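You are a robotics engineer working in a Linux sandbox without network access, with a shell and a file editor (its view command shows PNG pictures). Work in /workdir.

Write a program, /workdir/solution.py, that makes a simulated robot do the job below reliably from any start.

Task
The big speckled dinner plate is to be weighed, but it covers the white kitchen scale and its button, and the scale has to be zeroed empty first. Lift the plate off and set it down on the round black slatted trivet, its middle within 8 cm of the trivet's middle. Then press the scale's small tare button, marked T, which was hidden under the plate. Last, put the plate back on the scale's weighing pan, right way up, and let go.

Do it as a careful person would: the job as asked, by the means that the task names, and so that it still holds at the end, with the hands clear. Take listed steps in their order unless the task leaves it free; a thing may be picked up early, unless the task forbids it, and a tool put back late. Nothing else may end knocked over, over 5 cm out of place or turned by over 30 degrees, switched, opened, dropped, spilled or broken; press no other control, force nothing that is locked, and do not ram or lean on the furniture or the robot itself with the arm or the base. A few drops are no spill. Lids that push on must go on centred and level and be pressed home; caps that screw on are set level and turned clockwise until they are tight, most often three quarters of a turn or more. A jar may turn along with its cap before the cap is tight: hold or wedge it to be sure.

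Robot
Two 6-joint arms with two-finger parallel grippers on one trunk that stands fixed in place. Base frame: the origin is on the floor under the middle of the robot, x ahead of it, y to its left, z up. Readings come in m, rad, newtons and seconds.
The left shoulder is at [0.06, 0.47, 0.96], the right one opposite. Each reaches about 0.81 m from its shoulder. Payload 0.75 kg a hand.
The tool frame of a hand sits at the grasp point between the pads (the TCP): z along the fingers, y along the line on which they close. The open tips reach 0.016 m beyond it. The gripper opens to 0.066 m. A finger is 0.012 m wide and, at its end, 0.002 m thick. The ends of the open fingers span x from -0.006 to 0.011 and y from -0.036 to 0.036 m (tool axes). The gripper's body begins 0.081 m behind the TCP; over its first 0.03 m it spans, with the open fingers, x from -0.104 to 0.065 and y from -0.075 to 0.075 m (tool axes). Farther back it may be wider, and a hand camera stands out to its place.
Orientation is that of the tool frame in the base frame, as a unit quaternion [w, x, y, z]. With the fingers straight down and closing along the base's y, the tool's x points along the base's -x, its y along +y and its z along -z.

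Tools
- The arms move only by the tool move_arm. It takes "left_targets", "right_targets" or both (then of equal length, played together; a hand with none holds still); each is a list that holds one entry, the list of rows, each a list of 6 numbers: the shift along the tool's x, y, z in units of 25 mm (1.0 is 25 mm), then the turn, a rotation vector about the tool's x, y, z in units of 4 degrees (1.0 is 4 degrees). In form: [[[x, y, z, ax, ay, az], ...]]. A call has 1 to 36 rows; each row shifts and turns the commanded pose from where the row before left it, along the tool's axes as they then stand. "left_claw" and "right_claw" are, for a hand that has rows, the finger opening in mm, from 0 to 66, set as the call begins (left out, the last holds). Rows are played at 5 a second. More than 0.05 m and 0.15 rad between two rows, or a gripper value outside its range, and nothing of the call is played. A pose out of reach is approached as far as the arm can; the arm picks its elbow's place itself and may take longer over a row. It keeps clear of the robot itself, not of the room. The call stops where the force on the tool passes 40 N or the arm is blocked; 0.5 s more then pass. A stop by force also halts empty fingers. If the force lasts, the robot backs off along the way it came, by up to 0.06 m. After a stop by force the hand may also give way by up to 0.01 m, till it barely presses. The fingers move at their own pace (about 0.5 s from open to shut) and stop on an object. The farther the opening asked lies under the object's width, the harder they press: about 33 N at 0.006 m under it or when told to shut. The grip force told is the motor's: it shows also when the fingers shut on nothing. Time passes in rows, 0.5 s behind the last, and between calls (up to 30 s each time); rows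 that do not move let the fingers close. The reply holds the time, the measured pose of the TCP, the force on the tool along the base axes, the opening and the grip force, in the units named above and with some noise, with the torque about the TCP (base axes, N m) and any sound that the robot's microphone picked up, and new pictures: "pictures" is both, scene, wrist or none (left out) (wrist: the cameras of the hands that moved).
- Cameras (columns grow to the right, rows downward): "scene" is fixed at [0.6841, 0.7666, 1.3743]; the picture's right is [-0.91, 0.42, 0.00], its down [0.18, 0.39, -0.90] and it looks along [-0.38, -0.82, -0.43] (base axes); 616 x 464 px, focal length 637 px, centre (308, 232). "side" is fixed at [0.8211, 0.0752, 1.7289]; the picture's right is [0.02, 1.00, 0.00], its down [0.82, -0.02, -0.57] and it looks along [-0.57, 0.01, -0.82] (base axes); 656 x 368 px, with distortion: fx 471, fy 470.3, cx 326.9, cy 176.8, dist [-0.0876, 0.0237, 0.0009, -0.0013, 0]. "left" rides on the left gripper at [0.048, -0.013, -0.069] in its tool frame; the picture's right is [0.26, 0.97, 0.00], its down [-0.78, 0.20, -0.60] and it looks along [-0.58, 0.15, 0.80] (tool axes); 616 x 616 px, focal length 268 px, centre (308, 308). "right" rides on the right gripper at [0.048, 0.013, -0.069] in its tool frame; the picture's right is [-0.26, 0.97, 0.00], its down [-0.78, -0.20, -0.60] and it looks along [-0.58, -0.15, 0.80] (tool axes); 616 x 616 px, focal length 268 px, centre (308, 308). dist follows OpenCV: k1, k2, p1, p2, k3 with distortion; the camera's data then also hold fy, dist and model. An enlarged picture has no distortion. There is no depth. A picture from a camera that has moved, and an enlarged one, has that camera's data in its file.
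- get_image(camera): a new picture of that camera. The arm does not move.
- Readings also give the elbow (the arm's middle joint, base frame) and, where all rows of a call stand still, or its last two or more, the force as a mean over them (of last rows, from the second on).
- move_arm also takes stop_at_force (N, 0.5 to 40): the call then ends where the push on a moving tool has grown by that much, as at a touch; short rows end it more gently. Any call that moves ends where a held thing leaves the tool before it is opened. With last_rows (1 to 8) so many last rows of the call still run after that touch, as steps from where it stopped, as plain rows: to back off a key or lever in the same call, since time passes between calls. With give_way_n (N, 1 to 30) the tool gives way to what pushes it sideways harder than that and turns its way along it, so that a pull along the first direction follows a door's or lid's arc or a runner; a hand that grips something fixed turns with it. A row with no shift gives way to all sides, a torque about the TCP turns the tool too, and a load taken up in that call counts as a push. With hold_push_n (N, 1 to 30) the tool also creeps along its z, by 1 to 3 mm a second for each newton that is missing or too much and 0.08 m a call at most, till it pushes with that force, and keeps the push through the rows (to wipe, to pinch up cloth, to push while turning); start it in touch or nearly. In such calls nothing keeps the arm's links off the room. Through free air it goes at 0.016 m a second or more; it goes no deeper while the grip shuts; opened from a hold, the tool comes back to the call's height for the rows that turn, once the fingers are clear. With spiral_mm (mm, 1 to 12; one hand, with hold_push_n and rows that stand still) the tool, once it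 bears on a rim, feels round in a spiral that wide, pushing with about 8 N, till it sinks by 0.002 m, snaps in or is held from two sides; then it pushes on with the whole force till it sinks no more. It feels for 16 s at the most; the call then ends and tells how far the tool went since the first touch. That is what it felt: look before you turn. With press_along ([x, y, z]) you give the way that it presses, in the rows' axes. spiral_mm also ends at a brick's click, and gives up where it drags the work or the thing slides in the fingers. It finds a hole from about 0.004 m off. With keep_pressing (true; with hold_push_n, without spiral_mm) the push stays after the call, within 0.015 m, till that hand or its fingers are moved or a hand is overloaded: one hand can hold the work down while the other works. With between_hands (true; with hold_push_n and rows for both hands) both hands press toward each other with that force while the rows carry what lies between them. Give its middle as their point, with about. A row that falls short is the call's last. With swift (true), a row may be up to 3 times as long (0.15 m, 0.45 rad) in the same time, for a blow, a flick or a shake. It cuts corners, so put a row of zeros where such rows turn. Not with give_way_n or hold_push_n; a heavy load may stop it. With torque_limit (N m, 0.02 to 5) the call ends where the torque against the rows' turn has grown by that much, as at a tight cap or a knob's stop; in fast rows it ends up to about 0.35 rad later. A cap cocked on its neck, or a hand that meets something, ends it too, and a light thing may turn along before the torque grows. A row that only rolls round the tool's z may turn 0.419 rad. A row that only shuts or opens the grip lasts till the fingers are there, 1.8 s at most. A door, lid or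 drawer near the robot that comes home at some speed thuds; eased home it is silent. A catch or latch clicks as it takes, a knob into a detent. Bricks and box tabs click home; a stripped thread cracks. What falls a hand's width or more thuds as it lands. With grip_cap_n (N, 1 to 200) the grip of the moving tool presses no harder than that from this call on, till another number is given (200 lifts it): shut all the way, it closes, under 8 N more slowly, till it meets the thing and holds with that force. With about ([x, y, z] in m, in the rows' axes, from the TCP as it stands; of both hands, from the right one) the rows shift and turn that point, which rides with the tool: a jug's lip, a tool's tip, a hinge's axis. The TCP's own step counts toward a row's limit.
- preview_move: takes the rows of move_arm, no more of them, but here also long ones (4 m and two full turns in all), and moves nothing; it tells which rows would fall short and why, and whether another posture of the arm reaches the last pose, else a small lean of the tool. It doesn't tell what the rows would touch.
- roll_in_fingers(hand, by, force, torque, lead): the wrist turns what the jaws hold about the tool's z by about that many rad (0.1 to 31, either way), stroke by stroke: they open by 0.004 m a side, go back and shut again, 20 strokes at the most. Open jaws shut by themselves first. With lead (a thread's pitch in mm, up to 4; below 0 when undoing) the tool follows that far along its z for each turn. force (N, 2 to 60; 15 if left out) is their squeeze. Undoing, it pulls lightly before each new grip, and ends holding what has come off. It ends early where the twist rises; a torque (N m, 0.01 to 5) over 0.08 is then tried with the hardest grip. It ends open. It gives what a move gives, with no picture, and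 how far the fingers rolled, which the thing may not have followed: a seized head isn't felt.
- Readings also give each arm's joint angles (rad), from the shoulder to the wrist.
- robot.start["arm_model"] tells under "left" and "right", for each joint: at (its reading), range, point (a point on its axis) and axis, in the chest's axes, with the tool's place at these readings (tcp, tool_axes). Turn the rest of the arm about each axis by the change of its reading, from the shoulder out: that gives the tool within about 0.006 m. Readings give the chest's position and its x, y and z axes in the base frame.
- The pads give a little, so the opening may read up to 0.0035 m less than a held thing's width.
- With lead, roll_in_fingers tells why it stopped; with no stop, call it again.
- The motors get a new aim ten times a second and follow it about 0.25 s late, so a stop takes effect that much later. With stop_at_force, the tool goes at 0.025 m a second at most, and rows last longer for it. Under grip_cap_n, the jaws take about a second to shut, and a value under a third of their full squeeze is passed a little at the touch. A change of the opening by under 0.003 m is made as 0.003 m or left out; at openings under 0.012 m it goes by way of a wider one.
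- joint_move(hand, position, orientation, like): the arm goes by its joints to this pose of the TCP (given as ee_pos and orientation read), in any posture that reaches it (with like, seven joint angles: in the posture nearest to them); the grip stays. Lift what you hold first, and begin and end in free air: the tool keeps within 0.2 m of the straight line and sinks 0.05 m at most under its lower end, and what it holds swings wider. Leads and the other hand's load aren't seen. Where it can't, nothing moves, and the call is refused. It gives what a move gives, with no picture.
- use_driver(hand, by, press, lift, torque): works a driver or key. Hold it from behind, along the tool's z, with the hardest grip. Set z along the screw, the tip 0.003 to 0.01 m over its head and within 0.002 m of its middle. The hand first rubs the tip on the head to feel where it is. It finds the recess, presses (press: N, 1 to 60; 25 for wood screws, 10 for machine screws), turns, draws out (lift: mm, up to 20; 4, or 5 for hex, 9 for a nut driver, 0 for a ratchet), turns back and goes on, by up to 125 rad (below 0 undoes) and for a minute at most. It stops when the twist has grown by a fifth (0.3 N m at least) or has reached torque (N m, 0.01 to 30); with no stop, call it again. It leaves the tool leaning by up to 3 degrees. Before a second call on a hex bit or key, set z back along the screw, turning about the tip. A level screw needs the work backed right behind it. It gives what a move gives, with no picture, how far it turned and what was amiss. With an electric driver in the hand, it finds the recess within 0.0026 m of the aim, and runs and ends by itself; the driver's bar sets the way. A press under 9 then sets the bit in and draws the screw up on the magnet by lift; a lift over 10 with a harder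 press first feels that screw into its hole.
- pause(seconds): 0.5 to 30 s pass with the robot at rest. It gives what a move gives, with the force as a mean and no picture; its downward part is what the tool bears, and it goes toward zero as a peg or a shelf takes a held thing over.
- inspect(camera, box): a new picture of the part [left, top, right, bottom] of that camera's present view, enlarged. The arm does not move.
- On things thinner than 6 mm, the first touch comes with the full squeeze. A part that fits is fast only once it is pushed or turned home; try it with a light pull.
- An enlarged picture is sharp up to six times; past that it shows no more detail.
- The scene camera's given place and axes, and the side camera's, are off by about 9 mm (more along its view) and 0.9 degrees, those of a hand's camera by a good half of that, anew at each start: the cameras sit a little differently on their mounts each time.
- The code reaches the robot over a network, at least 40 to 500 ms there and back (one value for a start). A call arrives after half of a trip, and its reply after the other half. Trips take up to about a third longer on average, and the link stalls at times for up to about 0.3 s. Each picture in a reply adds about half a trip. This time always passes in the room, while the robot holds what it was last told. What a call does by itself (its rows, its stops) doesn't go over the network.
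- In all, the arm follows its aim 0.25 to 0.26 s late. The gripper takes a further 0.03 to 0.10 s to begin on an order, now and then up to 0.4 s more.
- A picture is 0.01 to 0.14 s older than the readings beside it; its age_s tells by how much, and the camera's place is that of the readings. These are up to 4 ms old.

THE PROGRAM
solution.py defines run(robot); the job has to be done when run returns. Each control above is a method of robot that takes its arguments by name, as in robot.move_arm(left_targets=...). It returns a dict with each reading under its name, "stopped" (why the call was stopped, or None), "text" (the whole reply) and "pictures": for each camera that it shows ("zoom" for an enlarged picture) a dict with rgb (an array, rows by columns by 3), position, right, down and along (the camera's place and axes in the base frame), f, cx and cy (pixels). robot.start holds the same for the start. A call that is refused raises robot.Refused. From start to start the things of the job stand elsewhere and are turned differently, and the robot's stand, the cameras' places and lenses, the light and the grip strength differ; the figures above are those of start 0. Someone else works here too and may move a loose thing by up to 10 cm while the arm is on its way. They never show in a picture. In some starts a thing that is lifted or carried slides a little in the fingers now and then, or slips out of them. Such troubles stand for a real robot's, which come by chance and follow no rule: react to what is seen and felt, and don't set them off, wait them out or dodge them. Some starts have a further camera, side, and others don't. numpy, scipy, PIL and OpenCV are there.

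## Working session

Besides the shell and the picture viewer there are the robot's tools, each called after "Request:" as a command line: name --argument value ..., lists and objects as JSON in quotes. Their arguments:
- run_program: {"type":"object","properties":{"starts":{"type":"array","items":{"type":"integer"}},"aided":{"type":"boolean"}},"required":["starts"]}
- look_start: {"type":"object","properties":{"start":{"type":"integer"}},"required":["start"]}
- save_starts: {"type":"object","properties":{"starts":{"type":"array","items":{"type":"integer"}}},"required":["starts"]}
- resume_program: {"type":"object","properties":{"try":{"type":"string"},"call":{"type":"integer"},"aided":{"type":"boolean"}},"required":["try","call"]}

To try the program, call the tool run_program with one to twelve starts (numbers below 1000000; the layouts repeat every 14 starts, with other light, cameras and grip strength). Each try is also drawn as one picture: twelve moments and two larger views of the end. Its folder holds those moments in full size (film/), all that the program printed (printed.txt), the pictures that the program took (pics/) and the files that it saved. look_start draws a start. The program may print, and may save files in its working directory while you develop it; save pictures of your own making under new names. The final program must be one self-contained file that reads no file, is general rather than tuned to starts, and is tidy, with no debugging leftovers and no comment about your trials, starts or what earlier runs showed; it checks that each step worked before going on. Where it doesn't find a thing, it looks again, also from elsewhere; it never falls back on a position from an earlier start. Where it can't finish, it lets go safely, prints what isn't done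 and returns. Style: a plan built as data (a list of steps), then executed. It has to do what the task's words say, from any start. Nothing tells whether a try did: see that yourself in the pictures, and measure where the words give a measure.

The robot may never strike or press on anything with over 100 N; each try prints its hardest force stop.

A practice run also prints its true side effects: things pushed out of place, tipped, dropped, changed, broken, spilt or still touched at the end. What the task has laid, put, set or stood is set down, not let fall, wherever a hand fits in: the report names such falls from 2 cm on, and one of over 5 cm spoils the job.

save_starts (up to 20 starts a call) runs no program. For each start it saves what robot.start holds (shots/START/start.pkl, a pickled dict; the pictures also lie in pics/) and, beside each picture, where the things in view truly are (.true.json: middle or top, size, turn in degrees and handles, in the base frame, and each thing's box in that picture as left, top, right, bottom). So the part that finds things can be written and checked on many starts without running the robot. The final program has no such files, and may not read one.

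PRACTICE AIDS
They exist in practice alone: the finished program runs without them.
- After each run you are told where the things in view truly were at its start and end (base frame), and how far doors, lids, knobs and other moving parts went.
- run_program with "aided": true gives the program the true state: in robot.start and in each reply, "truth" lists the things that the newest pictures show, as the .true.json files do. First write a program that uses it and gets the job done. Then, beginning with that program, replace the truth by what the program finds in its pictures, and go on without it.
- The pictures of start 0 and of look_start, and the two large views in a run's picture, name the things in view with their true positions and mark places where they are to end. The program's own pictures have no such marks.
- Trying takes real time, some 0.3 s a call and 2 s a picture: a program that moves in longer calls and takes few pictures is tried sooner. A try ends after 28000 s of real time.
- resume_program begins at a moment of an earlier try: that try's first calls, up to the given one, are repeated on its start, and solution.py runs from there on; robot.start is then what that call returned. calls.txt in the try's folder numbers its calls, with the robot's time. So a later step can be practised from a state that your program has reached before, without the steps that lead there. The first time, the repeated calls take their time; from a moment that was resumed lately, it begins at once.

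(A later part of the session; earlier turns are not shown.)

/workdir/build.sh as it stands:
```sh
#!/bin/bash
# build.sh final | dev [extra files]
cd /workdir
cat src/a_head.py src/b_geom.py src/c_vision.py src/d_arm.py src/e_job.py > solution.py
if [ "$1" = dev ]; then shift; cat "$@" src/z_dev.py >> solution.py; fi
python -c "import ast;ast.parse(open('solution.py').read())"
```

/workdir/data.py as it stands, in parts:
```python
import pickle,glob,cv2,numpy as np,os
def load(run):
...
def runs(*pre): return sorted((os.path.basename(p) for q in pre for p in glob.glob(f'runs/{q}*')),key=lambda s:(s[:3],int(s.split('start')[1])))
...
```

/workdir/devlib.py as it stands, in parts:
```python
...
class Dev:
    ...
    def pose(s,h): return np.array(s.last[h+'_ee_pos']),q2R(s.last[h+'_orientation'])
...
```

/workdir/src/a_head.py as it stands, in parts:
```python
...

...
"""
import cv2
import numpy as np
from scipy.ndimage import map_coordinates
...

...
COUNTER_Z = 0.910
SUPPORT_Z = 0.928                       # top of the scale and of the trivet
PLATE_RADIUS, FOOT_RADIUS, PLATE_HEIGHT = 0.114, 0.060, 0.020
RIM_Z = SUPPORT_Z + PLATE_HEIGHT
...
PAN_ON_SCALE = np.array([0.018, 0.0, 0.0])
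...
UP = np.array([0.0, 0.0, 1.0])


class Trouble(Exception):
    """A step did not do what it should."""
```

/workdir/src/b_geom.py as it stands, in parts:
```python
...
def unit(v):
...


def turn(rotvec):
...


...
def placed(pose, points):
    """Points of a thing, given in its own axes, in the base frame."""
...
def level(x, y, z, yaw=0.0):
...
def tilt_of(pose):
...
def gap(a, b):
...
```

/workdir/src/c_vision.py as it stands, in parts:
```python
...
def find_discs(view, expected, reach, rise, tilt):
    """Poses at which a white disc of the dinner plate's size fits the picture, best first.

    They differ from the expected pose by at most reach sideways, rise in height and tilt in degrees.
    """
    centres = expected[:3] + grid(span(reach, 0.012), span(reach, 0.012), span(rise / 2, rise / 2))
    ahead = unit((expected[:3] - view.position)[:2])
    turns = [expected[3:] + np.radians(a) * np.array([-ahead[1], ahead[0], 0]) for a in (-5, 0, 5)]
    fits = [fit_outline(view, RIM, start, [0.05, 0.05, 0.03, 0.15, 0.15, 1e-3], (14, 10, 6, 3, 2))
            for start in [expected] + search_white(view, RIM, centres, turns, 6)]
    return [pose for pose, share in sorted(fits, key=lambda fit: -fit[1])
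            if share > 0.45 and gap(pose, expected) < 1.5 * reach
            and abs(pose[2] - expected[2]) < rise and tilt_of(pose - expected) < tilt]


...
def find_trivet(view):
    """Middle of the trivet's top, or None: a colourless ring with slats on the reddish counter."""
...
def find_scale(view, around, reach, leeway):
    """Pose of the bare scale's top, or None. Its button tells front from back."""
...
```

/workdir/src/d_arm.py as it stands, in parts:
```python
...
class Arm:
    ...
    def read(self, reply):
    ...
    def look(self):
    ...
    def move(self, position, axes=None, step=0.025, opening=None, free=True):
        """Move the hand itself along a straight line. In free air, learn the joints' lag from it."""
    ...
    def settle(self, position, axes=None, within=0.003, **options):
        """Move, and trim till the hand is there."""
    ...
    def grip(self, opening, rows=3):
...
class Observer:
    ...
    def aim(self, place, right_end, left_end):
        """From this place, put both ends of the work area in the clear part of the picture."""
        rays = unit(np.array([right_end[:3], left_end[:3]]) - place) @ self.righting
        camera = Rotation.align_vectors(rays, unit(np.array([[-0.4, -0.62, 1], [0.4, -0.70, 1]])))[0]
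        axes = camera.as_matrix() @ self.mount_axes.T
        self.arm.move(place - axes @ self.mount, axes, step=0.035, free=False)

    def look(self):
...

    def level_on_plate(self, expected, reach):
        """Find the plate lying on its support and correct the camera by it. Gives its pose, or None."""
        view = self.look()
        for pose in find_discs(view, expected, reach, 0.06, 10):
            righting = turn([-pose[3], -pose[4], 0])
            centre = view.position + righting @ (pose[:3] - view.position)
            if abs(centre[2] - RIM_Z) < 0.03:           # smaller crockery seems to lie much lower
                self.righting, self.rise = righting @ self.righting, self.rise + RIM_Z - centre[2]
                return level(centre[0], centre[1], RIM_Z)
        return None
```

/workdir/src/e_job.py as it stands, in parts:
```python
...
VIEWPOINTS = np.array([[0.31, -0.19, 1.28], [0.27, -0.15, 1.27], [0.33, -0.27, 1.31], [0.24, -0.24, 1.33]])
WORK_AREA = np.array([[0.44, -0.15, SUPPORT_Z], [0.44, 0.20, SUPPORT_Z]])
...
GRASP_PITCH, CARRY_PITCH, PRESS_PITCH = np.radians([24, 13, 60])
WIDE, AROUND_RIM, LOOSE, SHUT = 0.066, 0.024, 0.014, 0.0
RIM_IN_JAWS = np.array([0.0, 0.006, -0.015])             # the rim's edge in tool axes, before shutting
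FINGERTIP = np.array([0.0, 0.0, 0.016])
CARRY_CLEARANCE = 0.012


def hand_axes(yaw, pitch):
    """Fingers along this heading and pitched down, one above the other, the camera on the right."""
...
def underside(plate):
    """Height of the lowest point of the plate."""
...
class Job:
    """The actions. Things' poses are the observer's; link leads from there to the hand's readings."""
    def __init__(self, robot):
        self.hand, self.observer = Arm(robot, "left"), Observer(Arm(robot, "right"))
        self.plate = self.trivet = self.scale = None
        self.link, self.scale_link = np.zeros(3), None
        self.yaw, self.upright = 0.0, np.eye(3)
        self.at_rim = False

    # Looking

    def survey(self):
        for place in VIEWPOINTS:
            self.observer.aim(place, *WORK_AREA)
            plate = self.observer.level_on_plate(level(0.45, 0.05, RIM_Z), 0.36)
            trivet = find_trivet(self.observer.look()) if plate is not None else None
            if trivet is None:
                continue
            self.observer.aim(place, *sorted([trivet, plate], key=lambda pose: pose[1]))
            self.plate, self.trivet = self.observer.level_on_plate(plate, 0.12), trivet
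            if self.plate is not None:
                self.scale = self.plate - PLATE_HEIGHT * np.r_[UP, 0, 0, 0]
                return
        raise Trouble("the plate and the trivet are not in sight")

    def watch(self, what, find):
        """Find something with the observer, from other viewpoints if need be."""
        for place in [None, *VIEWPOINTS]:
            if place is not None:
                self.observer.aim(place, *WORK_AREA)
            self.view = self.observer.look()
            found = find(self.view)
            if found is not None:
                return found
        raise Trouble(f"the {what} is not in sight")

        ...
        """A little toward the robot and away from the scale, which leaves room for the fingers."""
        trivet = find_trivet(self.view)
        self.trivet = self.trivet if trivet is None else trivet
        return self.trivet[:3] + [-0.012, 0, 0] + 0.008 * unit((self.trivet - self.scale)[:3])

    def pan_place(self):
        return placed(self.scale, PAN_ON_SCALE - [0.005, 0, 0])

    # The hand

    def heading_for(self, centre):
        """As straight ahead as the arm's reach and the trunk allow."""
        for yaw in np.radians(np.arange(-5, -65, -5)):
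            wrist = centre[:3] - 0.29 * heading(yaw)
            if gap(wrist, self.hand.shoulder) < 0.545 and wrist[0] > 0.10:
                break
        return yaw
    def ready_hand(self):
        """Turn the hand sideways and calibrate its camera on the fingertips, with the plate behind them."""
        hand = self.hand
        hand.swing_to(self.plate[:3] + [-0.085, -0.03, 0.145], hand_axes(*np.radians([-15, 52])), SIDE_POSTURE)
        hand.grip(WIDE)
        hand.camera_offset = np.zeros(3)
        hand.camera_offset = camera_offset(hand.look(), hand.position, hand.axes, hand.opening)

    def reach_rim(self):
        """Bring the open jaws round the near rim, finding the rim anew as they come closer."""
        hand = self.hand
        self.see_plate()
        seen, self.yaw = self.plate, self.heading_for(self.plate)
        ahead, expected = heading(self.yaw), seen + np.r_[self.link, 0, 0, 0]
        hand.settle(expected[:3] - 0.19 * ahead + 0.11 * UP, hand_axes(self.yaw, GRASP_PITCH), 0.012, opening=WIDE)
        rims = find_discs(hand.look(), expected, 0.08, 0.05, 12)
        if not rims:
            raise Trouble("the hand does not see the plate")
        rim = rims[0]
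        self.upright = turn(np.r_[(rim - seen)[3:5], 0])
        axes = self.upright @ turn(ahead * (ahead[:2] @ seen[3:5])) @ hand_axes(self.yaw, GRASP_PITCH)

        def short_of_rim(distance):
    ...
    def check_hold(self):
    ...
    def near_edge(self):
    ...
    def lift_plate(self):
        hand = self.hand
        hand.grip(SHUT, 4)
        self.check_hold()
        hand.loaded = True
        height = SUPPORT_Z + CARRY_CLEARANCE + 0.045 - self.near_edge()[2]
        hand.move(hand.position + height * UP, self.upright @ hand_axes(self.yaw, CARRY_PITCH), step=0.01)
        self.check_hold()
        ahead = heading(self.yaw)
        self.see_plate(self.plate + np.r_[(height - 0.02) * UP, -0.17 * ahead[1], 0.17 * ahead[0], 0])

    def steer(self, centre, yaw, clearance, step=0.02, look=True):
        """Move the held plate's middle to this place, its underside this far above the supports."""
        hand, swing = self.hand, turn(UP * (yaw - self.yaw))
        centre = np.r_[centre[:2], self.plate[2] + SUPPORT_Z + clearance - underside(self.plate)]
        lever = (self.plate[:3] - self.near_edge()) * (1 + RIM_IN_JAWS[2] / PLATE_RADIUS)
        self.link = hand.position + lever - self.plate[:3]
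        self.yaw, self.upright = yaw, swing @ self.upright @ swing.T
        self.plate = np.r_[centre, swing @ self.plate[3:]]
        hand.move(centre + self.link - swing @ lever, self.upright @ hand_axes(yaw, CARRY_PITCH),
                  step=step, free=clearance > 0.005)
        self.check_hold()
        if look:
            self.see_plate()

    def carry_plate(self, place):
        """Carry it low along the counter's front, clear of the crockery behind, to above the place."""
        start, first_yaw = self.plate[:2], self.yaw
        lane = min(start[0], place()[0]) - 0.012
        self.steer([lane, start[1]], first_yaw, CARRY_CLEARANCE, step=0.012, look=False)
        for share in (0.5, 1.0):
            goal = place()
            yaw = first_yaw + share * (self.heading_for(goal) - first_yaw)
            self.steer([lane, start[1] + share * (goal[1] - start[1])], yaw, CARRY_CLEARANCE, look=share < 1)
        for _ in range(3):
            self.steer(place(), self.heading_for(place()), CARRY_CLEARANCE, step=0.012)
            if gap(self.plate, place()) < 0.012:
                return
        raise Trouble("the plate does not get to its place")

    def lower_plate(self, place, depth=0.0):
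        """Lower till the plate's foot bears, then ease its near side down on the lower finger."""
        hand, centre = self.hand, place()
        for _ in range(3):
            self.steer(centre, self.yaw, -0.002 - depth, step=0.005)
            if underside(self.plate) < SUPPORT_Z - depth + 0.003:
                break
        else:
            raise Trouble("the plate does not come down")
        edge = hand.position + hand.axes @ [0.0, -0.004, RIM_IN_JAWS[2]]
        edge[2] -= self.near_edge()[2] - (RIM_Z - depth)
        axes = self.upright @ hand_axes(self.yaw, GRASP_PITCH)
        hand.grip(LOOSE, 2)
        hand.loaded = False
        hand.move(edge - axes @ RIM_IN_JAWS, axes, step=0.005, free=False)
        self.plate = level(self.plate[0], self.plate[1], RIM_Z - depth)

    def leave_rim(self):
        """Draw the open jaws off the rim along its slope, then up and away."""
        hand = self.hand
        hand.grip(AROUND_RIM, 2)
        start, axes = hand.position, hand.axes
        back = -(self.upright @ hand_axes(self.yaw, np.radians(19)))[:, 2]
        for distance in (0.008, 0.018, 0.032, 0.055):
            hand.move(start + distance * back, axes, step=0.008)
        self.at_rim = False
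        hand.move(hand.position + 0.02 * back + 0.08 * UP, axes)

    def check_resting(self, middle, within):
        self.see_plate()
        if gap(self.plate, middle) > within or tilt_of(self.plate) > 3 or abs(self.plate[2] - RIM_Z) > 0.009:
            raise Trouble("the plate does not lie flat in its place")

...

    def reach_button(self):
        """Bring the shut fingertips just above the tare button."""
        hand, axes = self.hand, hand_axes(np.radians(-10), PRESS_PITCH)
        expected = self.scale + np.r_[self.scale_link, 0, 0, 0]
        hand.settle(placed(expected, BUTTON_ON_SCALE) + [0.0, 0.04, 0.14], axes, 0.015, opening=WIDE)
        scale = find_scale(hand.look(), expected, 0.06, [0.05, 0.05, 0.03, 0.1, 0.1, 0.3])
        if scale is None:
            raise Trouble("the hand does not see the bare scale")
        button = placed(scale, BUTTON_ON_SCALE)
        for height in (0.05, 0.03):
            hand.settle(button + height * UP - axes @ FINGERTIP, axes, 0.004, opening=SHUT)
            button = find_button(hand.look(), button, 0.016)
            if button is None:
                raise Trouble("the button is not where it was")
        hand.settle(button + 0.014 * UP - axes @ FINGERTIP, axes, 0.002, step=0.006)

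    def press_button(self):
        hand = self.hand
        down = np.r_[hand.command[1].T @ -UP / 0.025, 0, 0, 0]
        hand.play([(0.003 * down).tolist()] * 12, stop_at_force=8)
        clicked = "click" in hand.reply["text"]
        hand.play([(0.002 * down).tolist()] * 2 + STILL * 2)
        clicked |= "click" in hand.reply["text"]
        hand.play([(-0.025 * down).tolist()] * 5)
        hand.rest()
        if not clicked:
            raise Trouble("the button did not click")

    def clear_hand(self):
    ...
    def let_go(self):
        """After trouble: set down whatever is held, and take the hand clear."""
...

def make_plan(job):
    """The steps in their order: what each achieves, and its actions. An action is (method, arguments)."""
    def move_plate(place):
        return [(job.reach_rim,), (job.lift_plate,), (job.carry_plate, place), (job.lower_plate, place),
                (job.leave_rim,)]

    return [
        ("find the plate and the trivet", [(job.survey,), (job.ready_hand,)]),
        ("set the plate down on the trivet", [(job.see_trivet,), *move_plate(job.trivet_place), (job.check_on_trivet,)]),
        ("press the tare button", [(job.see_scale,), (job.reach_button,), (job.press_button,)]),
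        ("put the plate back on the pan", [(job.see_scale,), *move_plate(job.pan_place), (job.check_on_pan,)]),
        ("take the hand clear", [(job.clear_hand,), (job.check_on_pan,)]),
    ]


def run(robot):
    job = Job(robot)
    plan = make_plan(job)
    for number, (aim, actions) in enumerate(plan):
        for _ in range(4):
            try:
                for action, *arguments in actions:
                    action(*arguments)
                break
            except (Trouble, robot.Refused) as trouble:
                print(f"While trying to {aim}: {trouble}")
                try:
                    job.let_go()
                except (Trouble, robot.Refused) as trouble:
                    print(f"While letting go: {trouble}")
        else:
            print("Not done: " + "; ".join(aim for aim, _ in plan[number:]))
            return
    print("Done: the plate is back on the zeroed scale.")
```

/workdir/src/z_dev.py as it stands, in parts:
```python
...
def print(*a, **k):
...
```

View /workdir/my/a.png

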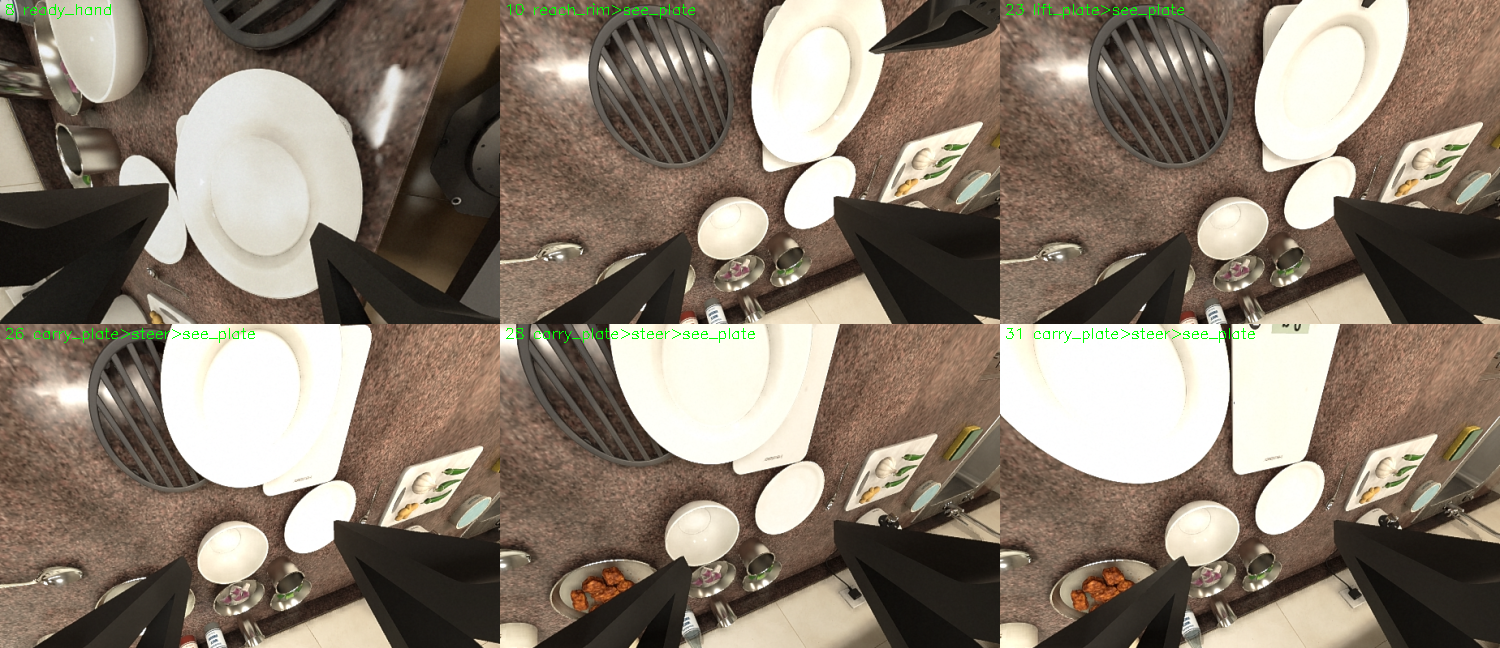

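```bash
cd /workdir && python - <<'EOF'
s=open('src/d_arm.py').read()
s=s.replace("[[-0.4, -0.62, 1], [0.4, -0.70, 1]]","[[-0.4, -0.53, 1], [0.4, -0.53, 1]]")
a=s.index("    def level_on_plate")
s=s[:a]+'''    def level_on(self, view, plate, within):
        """Correct the camera so that this plate lies flat on a support, if its height fits that."""
        righting = turn([-plate[3], -plate[4], 0])
        centre = view.position + righting @ (plate[:3] - view.position)
        if abs(centre[2] - RIM_Z) > within:
            return None
        self.righting, self.rise = righting @ self.righting, self.rise + RIM_Z - centre[2]
        return level(centre[0], centre[1], RIM_Z)

    def first_sight(self, expected, reach):
        """Find the plate on its support and level on it. Smaller crockery seems to lie much lower."""
        view = self.look()
        plates = (self.level_on(view, pose, 0.03) for pose in find_discs(view, expected, reach, 0.06, 10))
        return next((plate for plate in plates if plate is not None), None)


'''
open('src/d_arm.py','w').write(s)
s=open('src/c_vision.py').read()
s=s.replace("if share > 0.45 and gap","if share > 0.4 and gap")
open('src/c_vision.py','w').write(s)
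s=open('src/e_job.py').read()
s=s.replace("level_on_plate","first_sight")
a=s.index("    def watch("); b=s.index("    # The hand")
s=s[:a]+'''    def watch(self, what, find, insist=True):
        """Find something with the observer; if it must be seen, from other viewpoints too."""
        for place in [None, *VIEWPOINTS]:
            if place is not None:
                self.observer.aim(place, *WORK_AREA)
            self.view = self.observer.look()
            found = find(self.view)
            if found is not None or not insist:
                return found
        raise Trouble(f"the {what} is not in sight")

    def see_plate(self, insist=True):
        def find(view):
            poses = find_discs(view, self.plate, 0.05, 0.04, 15)
            if not poses and not self.hand.loaded:
                poses = find_discs(view, level(0.45, 0.05, RIM_Z), 0.4, 0.04, 20)
            return next((pose for pose in poses if pose[2] > COUNTER_Z + 0.01), None)

        plate = self.watch("plate", find, insist)
        if plate is not None:
            self.plate = plate

    def see_scale(self):
        """Update the scale's pose. Where the plate hides it, it is where it was last seen."""
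        scale = self.watch("scale", lambda view: find_scale(view, self.scale, 0.15, ON_COUNTER),
                           insist=gap(self.plate, self.scale) > 0.16)
        self.scale = self.scale if scale is None else scale

    def see_trivet(self):
        """Update the trivet's pose. Where the plate hides it, it is where it was last seen."""
        trivet = self.watch("trivet", find_trivet, insist=gap(self.plate, self.trivet) > 0.16)
        self.trivet = self.trivet if trivet is None else trivet

    def trivet_place(self):
        """A little toward the robot and away from the scale, which leaves room for the fingers."""
        trivet = find_trivet(self.view)
        self.trivet = self.trivet if trivet is None else trivet
        return self.trivet[:3] + [-0.012, 0, 0] + 0.008 * unit((self.trivet - self.scale)[:3])

    def pan_place(self):
        return placed(self.scale, PAN_ON_SCALE - [0.005, 0, 0])

    def plate_rests_at(self, middle, within):
        self.see_plate()
        flat = tilt_of(self.plate) < 3.5 and abs(self.plate[2] - RIM_Z) < 0.009
        return flat and gap(self.plate, middle) < within and not self.at_rim

    def plate_on_trivet(self):
        return self.plate_rests_at(self.trivet, 0.045)

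    def plate_on_pan(self):
        return self.plate_rests_at(placed(self.scale, PAN_ON_SCALE), 0.02)

'''+s[b:]
s=s.replace("CARRY_CLEARANCE = 0.012\n","CARRY_CLEARANCE = 0.012\nON_COUNTER = [0.05, 0.05, 0.002, 0.005, 0.005, 0.3]      # leeway of the scale's pose\n")
s=s.replace("        self.at_rim = False\n\n    # Looking","        self.view = None\n        self.ready = self.at_rim = self.tared = False\n\n    # Looking")
s=s.replace("hand.axes, hand.opening)\n","hand.axes, hand.opening)\n        self.ready = True\n")
s=s.replace("""        self.see_plate(self.plate + np.r_[(height - 0.02) * UP, -0.17 * ahead[1], 0.17 * ahead[0], 0])
""","""        self.plate = self.plate + np.r_[(height - 0.02) * UP, -0.17 * ahead[1], 0.17 * ahead[0], 0]
        self.see_plate()
""")
s=s.replace("clearance, step=0.02, look=True):","clearance, step=0.02):")
s=s.replace("""        if look:
            self.see_plate()
""","")
a=s.index("    def carry_plate("); b=s.index("    def leave_rim")
s=s[:a]+'''    def carry_plate(self, place):
        """Carry it low along the counter's front, clear of the crockery behind, to above the place."""
        start, first_yaw, goal = self.plate[:2], self.yaw, place()
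        lane = min(start[0], goal[0]) - 0.012
        for share in (0.0, 0.5, 1.0):
            yaw = first_yaw + share * (self.heading_for(goal) - first_yaw)
            self.steer([lane, start[1] + share * (goal[1] - start[1])], yaw, CARRY_CLEARANCE)
            if share == 0.5:
                self.see_plate(insist=False)
                goal = place()
        for _ in range(3):
            self.steer(goal, self.heading_for(goal), CARRY_CLEARANCE, step=0.012)
            self.see_plate()
            goal = place()
            if gap(self.plate, goal) < 0.01:
                return
        raise Trouble("the plate does not get to its place")

    def lower_plate(self):
        """Lower till the plate's far side bears, then ease its near side down on the lower finger."""
        hand, hanging = self.hand, tilt_of(self.plate)
        drop = underside(self.plate) - SUPPORT_Z + 0.005
        for _ in range(8):
            hand.move(hand.position - drop * UP, self.upright @ hand_axes(self.yaw, CARRY_PITCH),
                      step=0.005, free=False)
            self.check_hold()
            self.plate[2] -= drop
            self.see_plate()
            hanging, drop = max(hanging, tilt_of(self.plate)), 0.005
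            if tilt_of(self.plate) < hanging - 1.0 or underside(self.plate) < COUNTER_Z + 0.002:
                break
        rim_z = underside(self.plate) + PLATE_HEIGHT
        edge = hand.position + hand.axes @ [0.0, -0.004, RIM_IN_JAWS[2]] - (self.near_edge()[2] - rim_z) * UP
        axes = self.upright @ hand_axes(self.yaw, GRASP_PITCH)
        hand.grip(LOOSE, 2)
        hand.loaded = False
        self.plate = level(self.plate[0], self.plate[1], rim_z)
        hand.move(edge - axes @ RIM_IN_JAWS, axes, step=0.005, free=False)

'''+s[b:]
a=s.index("    def check_resting("); b=s.index("    def reach_button")
s=s[:a]+s[b:]
s=s.replace("""        if not clicked:
            raise Trouble("the button did not click")
""","""        self.tared = clicked
""")
s=s.replace("""            self.see_plate()
            over_support = min(gap(self.plate, self.trivet), gap(self.plate, self.scale)) < 0.15
            self.lower_plate(lambda: self.plate, 0.0 if over_support else SUPPORT_Z - COUNTER_Z)
""","""            self.see_plate()
            self.lower_plate()
""")
a=s.index("def make_plan")
s=s[:a]+'''def make_plan(job):
    """The steps in their order: the aim, the actions that reach it, and the check that they did."""
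    def move_plate(place):
        return [job.reach_rim, job.lift_plate, partial(job.carry_plate, place), job.lower_plate, job.leave_rim]

    return [
        Step("find the plate and the trivet", [job.survey, job.ready_hand], lambda: job.ready),
        Step("set the plate down on the trivet", [job.see_trivet, *move_plate(job.trivet_place)],
             job.plate_on_trivet),
        Step("press the tare button", [job.see_scale, job.reach_button, job.press_button], lambda: job.tared),
        Step("put the plate back on the pan", [job.see_scale, *move_plate(job.pan_place), job.clear_hand],
             job.plate_on_pan),
    ]


def attempt(robot, job, step):
    """One go at a step. Tells whether its aim is reached."""
    try:
        try:
            for action in step.actions:
                action()
        except (Trouble, robot.Refused) as trouble:
            print(f"While trying to {step.aim}: {trouble}")
            job.let_go()
        return step.check()
    except (Trouble, robot.Refused) as trouble:
        print(f"After trying to {step.aim}: {trouble}")
        return False


def run(robot):
    job = Job(robot)
    plan = make_plan(job)
    for number, step in enumerate(plan):
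        if not any(attempt(robot, job, step) for _ in range(5)):
            print("Not done: " + "; ".join(step.aim for step in plan[number:]))
            return
    print("Done: the plate is back on the zeroed scale.")
'''
open('src/e_job.py','w').write(s)
s=open('src/a_head.py').read()
s=s.replace("import cv2\n","from collections import namedtuple\nfrom functools import partial\n\nimport cv2\n").replace("\n\nclass Trouble",'\nStep = namedtuple("Step", "aim actions check")\n\n\nclass Trouble')
open('src/a_head.py','w').write(s)
EOF
./build.sh dev
cat > lg.sh <<'EOF'
#!/bin/bash
# lg.sh run from to [width]   (call numbers)
awk -v a=$2 -v b=$3 '/^[0-9]+ /{n=$1} n>=a&&n<=b' runs/$1/dev.txt | sed -E 's/ +/ /g; s/ F=\[[^]]*\]//; s/ lag=.*//; s/(carry_plate|lower_plate|lift_plate|reach_rim)>see_plate/\1>see/' | awk '/^ (err|find|refit)/{printf "%s",$0;next}{printf "\n%s",$0}' | cut -c1-${4:-210}; echo
EOF
```

```text
(no output)
```

Request:
run_program --starts '[6]' --aided true

```text
start 6: the program ran to its end; ended at 114 s after 94 calls; force stops 0; side effects: none; picture: runs/011_start6/film.png
truly, at the start (base frame, m): dinner plate middle [0.399, 0.055, 0.939], turned -90.0 degrees; trivet top [0.395, -0.168, 0.928], turned 14.0 degrees; kitchen scale pan top [0.439, 0.055, 0.928], turned -90.0 degrees; trivet middle [0.395, -0.168, 0.919], turned 14.0 degrees; kitchen scale middle [0.421, 0.055, 0.919], turned -90.0 degrees; sauce bowl middle [0.615, -0.115, 0.944], turned -90.0 degrees; serving plate middle [0.63, 0.125, 0.92], turned -90.0 degrees
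truly, at the end (base frame, m): dinner plate middle [0.431, 0.063, 0.939], turned -85.0 degrees; trivet top [0.395, -0.168, 0.928], turned 14.0 degrees; kitchen scale tare button middle [0.335, 0.0, 0.929], slid to -0.0 (shut 0.0, open 0.002); kitchen scale pan top [0.439, 0.055, 0.928], turned -90.0 degrees; kitchen scale middle [0.421, 0.055, 0.919], turned -90.0 degrees; trivet middle [0.395, -0.168, 0.919], turned 14.0 degrees; sauce bowl middle [0.615, -0.115, 0.944], turned -90.0 degrees; serving plate middle [0.63, 0.125, 0.92], turned -90.0 degrees
truly, parts that move: kitchen scale tare button slides from 0 (shut) to 2 (open) mm: -0 at the start, -0 to 2 on the way, -0 at the end; right pan cupboard door turns from 0 (shut) to 108 (open) degrees: 0 at the start, 0 to 0 on the way, 0 at the end; top drawer unit drawer slides from 0 (shut) to 475 (open) mm: 0 at the start, 0 to 0 on the way, 0 at the end
Done: the plate is back on the zeroed scale.
```

```bash
cd /workdir && ./lg.sh 011_start6 20 94 | grep -v "PIC left"
```

```text
20 t=26.2 reach_rim l [0.2993, 0.0824, 0.9525] w=0.0239 gf=0.1  err=[-0.7 1.1 0.7] rot=[ 0.4 -0.1 0.2]
21 t=27.8 lift_plate l [0.3, 0.0814, 0.9534] w=0.005 gf=21.5 plate=([0.4, 0.054, 0.939], 1, -90.0)
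22 t=29.6 lift_plate l [0.2987, 0.081, 0.99] w=0.004 gf=21.4 plate=([0.397, 0.055, 0.957], 13, -90.0) err=[-1.3 -0.4 -0.4] rot=[-0. 0.2 -0.1]
23 lift_plate>see PIC right find_discs -> [0.3886 0.0613 0.9661] [ 2.7 13.2 0. ] find_trivet -> [ 0.3925 -0.16 0.928 ] [0. 0. 0.]
24 t=31.4 carry_plate>steer l [0.2779, 0.081, 0.9955] w=0.004 gf=22.1 plate=([0.376, 0.055, 0.963], 14, -90.0) err=[-0.9 0. -1.8] rot=[0. 0.3 0. ]
25 t=33.4 carry_plate>steer l [0.2788, -0.0255, 0.9924] w=0.0038 gf=21.9 plate=([0.379, -0.062, 0.955], 15, -95.0) err=[-0.9 -0.1 -3.1] rot=[ 0.3 -0.1 -0.1]
26 carry_plate>see PIC right find_discs -> [ 0.3755 -0.0557 0.9643] [ 5. 14.2 0. ] find_trivet -> [ 0.3925 -0.16 0.928 ] [0. 0. 0.]
27 t=35.9 carry_plate>steer l [0.2776, -0.1314, 1.0019] w=0.0038 gf=22.0 plate=([0.375, -0.175, 0.965], 15, -100.0) err=[ 3.2 -1.5 -1.1] rot=[0.1 0.4 0.4]
28 t=37.1 carry_plate>steer l [0.2896, -0.1322, 1.0037] w=0.0038 gf=21.9 plate=([0.387, -0.177, 0.968], 14, -100.0) err=[ 0. -0.8 1.8] rot=[-0.2 -0.2 -0. ]
29 carry_plate>see PIC right find_discs -> [ 0.3869 -0.1704 0.9776] [ 5.5 13.2 0. ] find_trivet -> None
30 t=39.3 lower_plate l [0.2904, -0.1323, 0.9885] w=0.0038 gf=21.9 plate=([0.388, -0.178, 0.954], 14, -100.0) err=[ 0.8 -0.1 5.2] rot=[-0.7 -0.2 -0.3]
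31 lower_plate>see PIC right find_discs -> [ 0.3877 -0.1713 0.9633] [ 5. 12.8 0. ]
32 t=40.8 lower_plate l [0.2909, -0.131, 0.9881] w=0.0038 gf=21.9 plate=([0.389, -0.176, 0.954], 14, -100.0) err=[0.5 1.3 4.6] rot=[-0.6 -0.4 0.1]
33 lower_plate>see PIC right find_discs -> [ 0.3885 -0.1691 0.963 ] [ 5. 12.6 0. ]
34 t=42.3 lower_plate l [0.2908, -0.1312, 0.9876] w=0.0036 gf=22.0 plate=([0.389, -0.176, 0.953], 14, -100.0) err=[-0.1 -0.2 4.5] rot=[-0.6 -0.3 0.2]
35 lower_plate>see PIC right find_discs -> [ 0.3885 -0.1694 0.9629] [ 4.7 12.5 0. ]
36 t=43.8 lower_plate l [0.2904, -0.1316, 0.9867] w=0.0036 gf=21.0 plate=([0.388, -0.177, 0.953], 13, -100.0) err=[-0.4 -0.4 4.1] rot=[-0.6 -0.1 -0.3]
37 lower_plate>see PIC right find_discs -> [ 0.3879 -0.1702 0.9626] [ 4.5 12.3 0. ]
38 t=46.2 lower_plate l [0.29, -0.1311, 0.9838] w=0.0145 gf=0.4 plate=([0.388, -0.176, 0.95], 10, -100.0)
39 t=49.0 lower_plate l [0.2924, -0.1328, 0.95] w=0.0143 gf=0.0 plate=([0.389, -0.177, 0.939], 0, -100.0) err=[-0.2 -0.4 -4.4] rot=[ 0.6 -0.2 -0.3]
40 t=51.0 leave_rim l [0.2923, -0.1328, 0.9499] w=0.0241 gf=0.0 
41 t=52.0 leave_rim l [0.2803, -0.1321, 0.947] w=0.0241 gf=0.0  err=[-4.9 -1.8 -5.5] rot=[ 0.9 0. -0.1]
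42 t=53.2 leave_rim l [0.2776, -0.1269, 0.9495] w=0.0241 gf=0.0  err=[ 1.3 0.2 -6.2] rot=[0.4 0.2 0.2]
43 t=54.6 leave_rim l [0.2627, -0.1221, 0.9598] w=0.0241 gf=0.2  err=[-1.1 0.5 -0.4] rot=[ 0. -0.1 -0.2]
44 t=56.0 leave_rim l [0.2426, -0.1146, 0.968] w=0.0241 gf=0.0  err=[-0.7 0.7 0.3] rot=[-0. -0.2 0.3]
45 t=57.6 leave_rim l [0.2267, -0.1105, 1.0572] w=0.0241 gf=0.1  err=[ 1.9 -2.3 2.7] rot=[-0.1 0.1 0.1]
46 plate_on_trivet>plate_rests_at>see_plate PIC right find_discs -> [ 0.3858 -0.169 0.9481] [ 0.5 -1.1 -0. ]
47 see_scale PIC right find_scale -> [0.4105 0.063 0.9252] [0.1 0.2 1.9]
48 t=60.8 reach_button l [0.3351, 0.049, 1.077] w=0.0657 gf=0.1  err=[0.7 1.7 3.3] rot=[-0.7 -0.4 -0. ]
50 t=62.9 reach_button l [0.3185, 0.0136, 0.9901] w=0.0 gf=17.1  err=[-1.7 1.1 -3.6] rot=[ 0.3 -0.2 0. ]
51 t=63.9 reach_button l [0.3189, 0.0145, 0.9883] w=0.0 gf=17.8  err=[-1.3 2. -5.4] rot=[1.2 0.3 0.1]
52 t=64.8 reach_button l [0.3198, 0.0125, 0.9941] w=0.0 gf=17.5  err=[-0.4 -0. 0.4] rot=[-0.2 0.1 -0. ]
54 t=66.1 reach_button l [0.3214, 0.0098, 0.9762] w=0.0 gf=17.5  err=[-1. -1.1 2.5] rot=[-0.6 0. 0. ]
56 t=67.8 reach_button l [0.3243, 0.0107, 0.9572] w=0.0 gf=16.9  err=[ 1.9 0.3 -0.5] rot=[ 0.2 -0.1 -0.1]
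57 t=70.2 press_button l [0.3251, 0.0098, 0.9425] w=0.0 gf=17.4 stopped in row 9 (left hand): the force on the tool changed by as much as was asked; the commanded pose now lies on the row's line, as far along a
58 t=71.6 press_button l [0.3255, 0.0091, 0.9427] w=0.0 gf=17.4 
59 t=73.2 press_button l [0.3239, 0.0108, 1.0471] w=0.0 gf=17.4 
60 t=74.0 press_button l [0.3237, 0.0107, 1.0448] w=0.0 gf=16.7 
61 see_scale PIC right find_scale -> [0.4107 0.0633 0.9246] [0.1 0.1 1.9]
62 reach_rim>see PIC right find_discs -> [ 0.386 -0.1691 0.9484] [ 0.6 -0.9 -0. ]
63 t=77.0 reach_rim l [0.2076, -0.0985, 1.0561] w=0.0659 gf=0.2  err=[ 1.2 1.4 -3.6] rot=[0.4 0.5 0.2]
65 t=78.7 reach_rim l [0.2258, -0.1042, 0.993] w=0.0244 gf=0.1  err=[ 2.4 0.6 -1.7] rot=[-0.4 -0.2 0.4]
66 t=80.1 reach_rim l [0.2427, -0.1096, 0.9759] w=0.0244 gf=0.1  err=[-0.4 2.1 0.8] rot=[ 0.5 0.1 -0. ]
68 t=82.0 reach_rim l [0.2668, -0.1224, 0.9658] w=0.0244 gf=0.0  err=[ 2.4 -1.2 0.3] rot=[ 0.3 -0.2 0.1]
70 reach_rim>see PIC right find_discs -> [ 0.386 -0.169 0.9484] [ 0.3 -0.9 -0. ]
71 t=83.9 reach_rim l [0.279, -0.1278, 0.9579] w=0.0244 gf=0.1  err=[-0.5 -1.1 -0.1] rot=[ 0.2 -0.1 -0.2]
72 t=85.3 reach_rim l [0.2966, -0.1314, 0.9498] w=0.0244 gf=0.0  err=[-0. 1.3 0.1] rot=[ 0.1 0.2 -0.1]
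73 t=86.9 lift_plate l [0.2979, -0.1326, 0.953] w=0.005 gf=22.3 plate=([0.39, -0.177, 0.94], 1, -100.0)
74 t=88.7 lift_plate l [0.2996, -0.1321, 0.9761] w=0.0034 gf=22.0 plate=([0.391, -0.177, 0.95], 10, -100.0) err=[ 1.7 0.5 -15. ] rot=[1.2 0.2 0.6]
75 lift_plate>see PIC right find_discs -> [ 0.3894 -0.1696 0.9598] [ 3.5 9.5 -0. ]
76 t=90.1 carry_plate>steer l [0.2878, -0.1324, 0.9868] w=0.004 gf=22.1 plate=([0.377, -0.178, 0.956], 13, -101.0) err=[ 0.2 -0.3 0.3] rot=[ 0. -0.2 -0.1]
77 t=92.2 carry_plate>steer l [0.2833, -0.0282, 0.9906] w=0.004 gf=21.9 plate=([0.377, -0.063, 0.959], 13, -94.0) err=[-0.9 -0.2 3.8] rot=[-0.8 0. -0.5]
78 carry_plate>see PIC right find_discs -> [ 0.373 -0.0561 0.9688] [ 0.6 12.8 0. ]
79 t=94.5 carry_plate>steer l [0.2881, 0.0794, 0.9995] w=0.004 gf=21.3 plate=([0.386, 0.058, 0.968], 13, -86.0) err=[2.3 0.2 4.9] rot=[-0.3 -0.2 -0.2]
80 t=96.1 carry_plate>steer l [0.3322, 0.081, 1.0] w=0.004 gf=22.0 plate=([0.43, 0.059, 0.968], 14, -86.0) err=[-2.2 1.6 0.5] rot=[-0.1 0.4 -0.4]
81 carry_plate>see PIC right find_discs -> [0.4212 0.0671 0.9768] [-0. 14. 0.]
82 t=98.0 lower_plate l [0.332, 0.083, 0.9813] w=0.0038 gf=21.9 plate=([0.431, 0.063, 0.952], 12, -85.0) err=[-0.2 2. 1.1] rot=[ 0.3 -0.4 0.3]
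83 lower_plate>see PIC right find_discs -> [0.4223 0.0709 0.9607] [-0. 12. 0.]
84 t=100.0 lower_plate l [0.3321, 0.0835, 0.9806] w=0.0141 gf=0.7 plate=([0.43, 0.063, 0.949], 10, -85.0)
85 t=102.8 lower_plate l [0.3341, 0.0825, 0.9524] w=0.0137 gf=0.0 plate=([0.431, 0.063, 0.939], 0, -85.0) err=[-0.3 -0.1 0.1] rot=[-0.5 -0.1 0.4]
86 t=104.3 leave_rim l [0.3342, 0.0828, 0.9528] w=0.0237 gf=0.0 
87 t=105.5 leave_rim l [0.3285, 0.0821, 0.9574] w=0.0237 gf=0.1  err=[ 1.8 -1.3 1.9] rot=[-0.4 0.2 0. ]
88 t=106.7 leave_rim l [0.3174, 0.0825, 0.9623] w=0.0237 gf=0.1  err=[ 0.1 -1.7 3.4] rot=[-0.6 0. 0. ]
89 t=107.9 leave_rim l [0.3041, 0.0853, 0.9621] w=0.0237 gf=0.1  err=[-0.1 -0.1 -1.5] rot=[-0.2 0.1 0.1]
90 t=109.3 leave_rim l [0.2818, 0.0878, 0.9718] w=0.0237 gf=0.0  err=[-0.8 0.6 0.5] rot=[-0. -0. 0.1]
91 t=110.9 leave_rim l [0.2625, 0.09, 1.0565] w=0.0237 gf=0.1  err=[-0.5 0.6 -2. ] rot=[ 0.5 -0. 0.1]
92 t=111.9 clear_hand l [0.2621, 0.0887, 1.0734] w=0.0237 gf=0.1  err=[-0.4 -1.3 0.4] rot=[0.1 0.1 0. ]
93 t=114.1 clear_hand l [0.2622, 0.0889, 1.0738] w=0.0659 gf=0.1 
94 plate_on_pan>plate_rests_at>see_plate PIC right find_discs -> [0.4199 0.0706 0.9481] [ 0.1 0. -0. ]
!!!! Done: the plate is back on the zeroed scale.
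```

```bash
cd /workdir && python - <<'EOF'
s=open('src/e_job.py').read()
s=s.replace("""        drop = underside(self.plate) - SUPPORT_Z + 0.005
        for _ in range(8):
            hand.move(hand.position - drop * UP, self.upright @ hand_axes(self.yaw, CARRY_PITCH),
                      step=0.005, free=False)
            self.check_hold()
            self.plate[2] -= drop
            self.see_plate()
            hanging, drop = max(hanging, tilt_of(self.plate)), 0.005
            if tilt_of(self.plate) < hanging - 1.0 or underside(self.plate) < COUNTER_Z + 0.002:
                break
""","""        touching = hand.position - (underside(self.plate) - SUPPORT_Z) * UP
        for beyond in (0.006, 0.012, 0.018, 0.026):
            hand.move(touching - beyond * UP, self.upright @ hand_axes(self.yaw, CARRY_PITCH),
                      step=0.005, free=False)
            self.check_hold()
            self.see_plate()
            if tilt_of(self.plate) < hanging - 0.8:
                break
            hanging = max(hanging, tilt_of(self.plate))
""")
s=s.replace("hand.move(hand.position + height * UP, self.upright @ hand_axes(self.yaw, CARRY_PITCH), step=0.01)","hand.settle(hand.position + height * UP, self.upright @ hand_axes(self.yaw, CARRY_PITCH), 0.006, step=0.01)")
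open('src/e_job.py','w').write(s)
EOF
./build.sh dev
cat > rep.py <<'EOF'
import sys,re,glob,pickle,numpy as np
from data import runs
for run in runs(*sys.argv[1:]):
    L=open(f'runs/{run}/dev.txt').read().split('\n'); out=[]; last={}; gf=0; tilt=0; zmax=0
    for l in L:
        m=re.match(r'(\d+) (?:t=\S+ )?(\S+)',l)
        if l.startswith('!!!!') and 'Done' not in l: out.append('!'+l[5:90])
        if not m: continue
        for name,c,t,y in re.findall(r'(plate|scale|trivet)=\(\[([^]]*)\], ([^,]*), ([^)]*)\)',l):
            c=np.array(eval(c)); y=float(y)
            if name=='plate':
                tilt=max(tilt,float(t)); zmax=max(zmax,c[2])
                if name in last and not re.search('carry|lift|lower',m[2]) and np.linalg.norm(c-last[name][0])>0.0035: out.append(f'{m[1]}:{m[2][:12]}:plate{((c-last[name][0])*1000).round().astype(int).tolist()}')
            elif name in last and (np.linalg.norm(c-last[name][0])>0.0025 or abs(y-last[name][1])>1.5): out.append(f'{m[1]}:{m[2][:12]}:{name}{((c-last[name][0])*1000).round().astype(int).tolist()}{y-last[name][1]:+.0f}')
            last[name]=(c,y)
        g=re.search(r'gf=(\S+)',l)
        if g: gf=max(gf,float(g[1]))
        if 'stopped' in l and 'press_button' not in l: out.append(f'{m[1]}:STOP '+l[l.index('stopped'):][:80])
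    n=re.findall(r'^(\d+) ','\n'.join(L),re.M)[-1]
    print(run,f'n={n} gf={gf:.0f} tilt={tilt:.0f} z={zmax}',' '.join(out))
EOF
```

```text
(no output)
```

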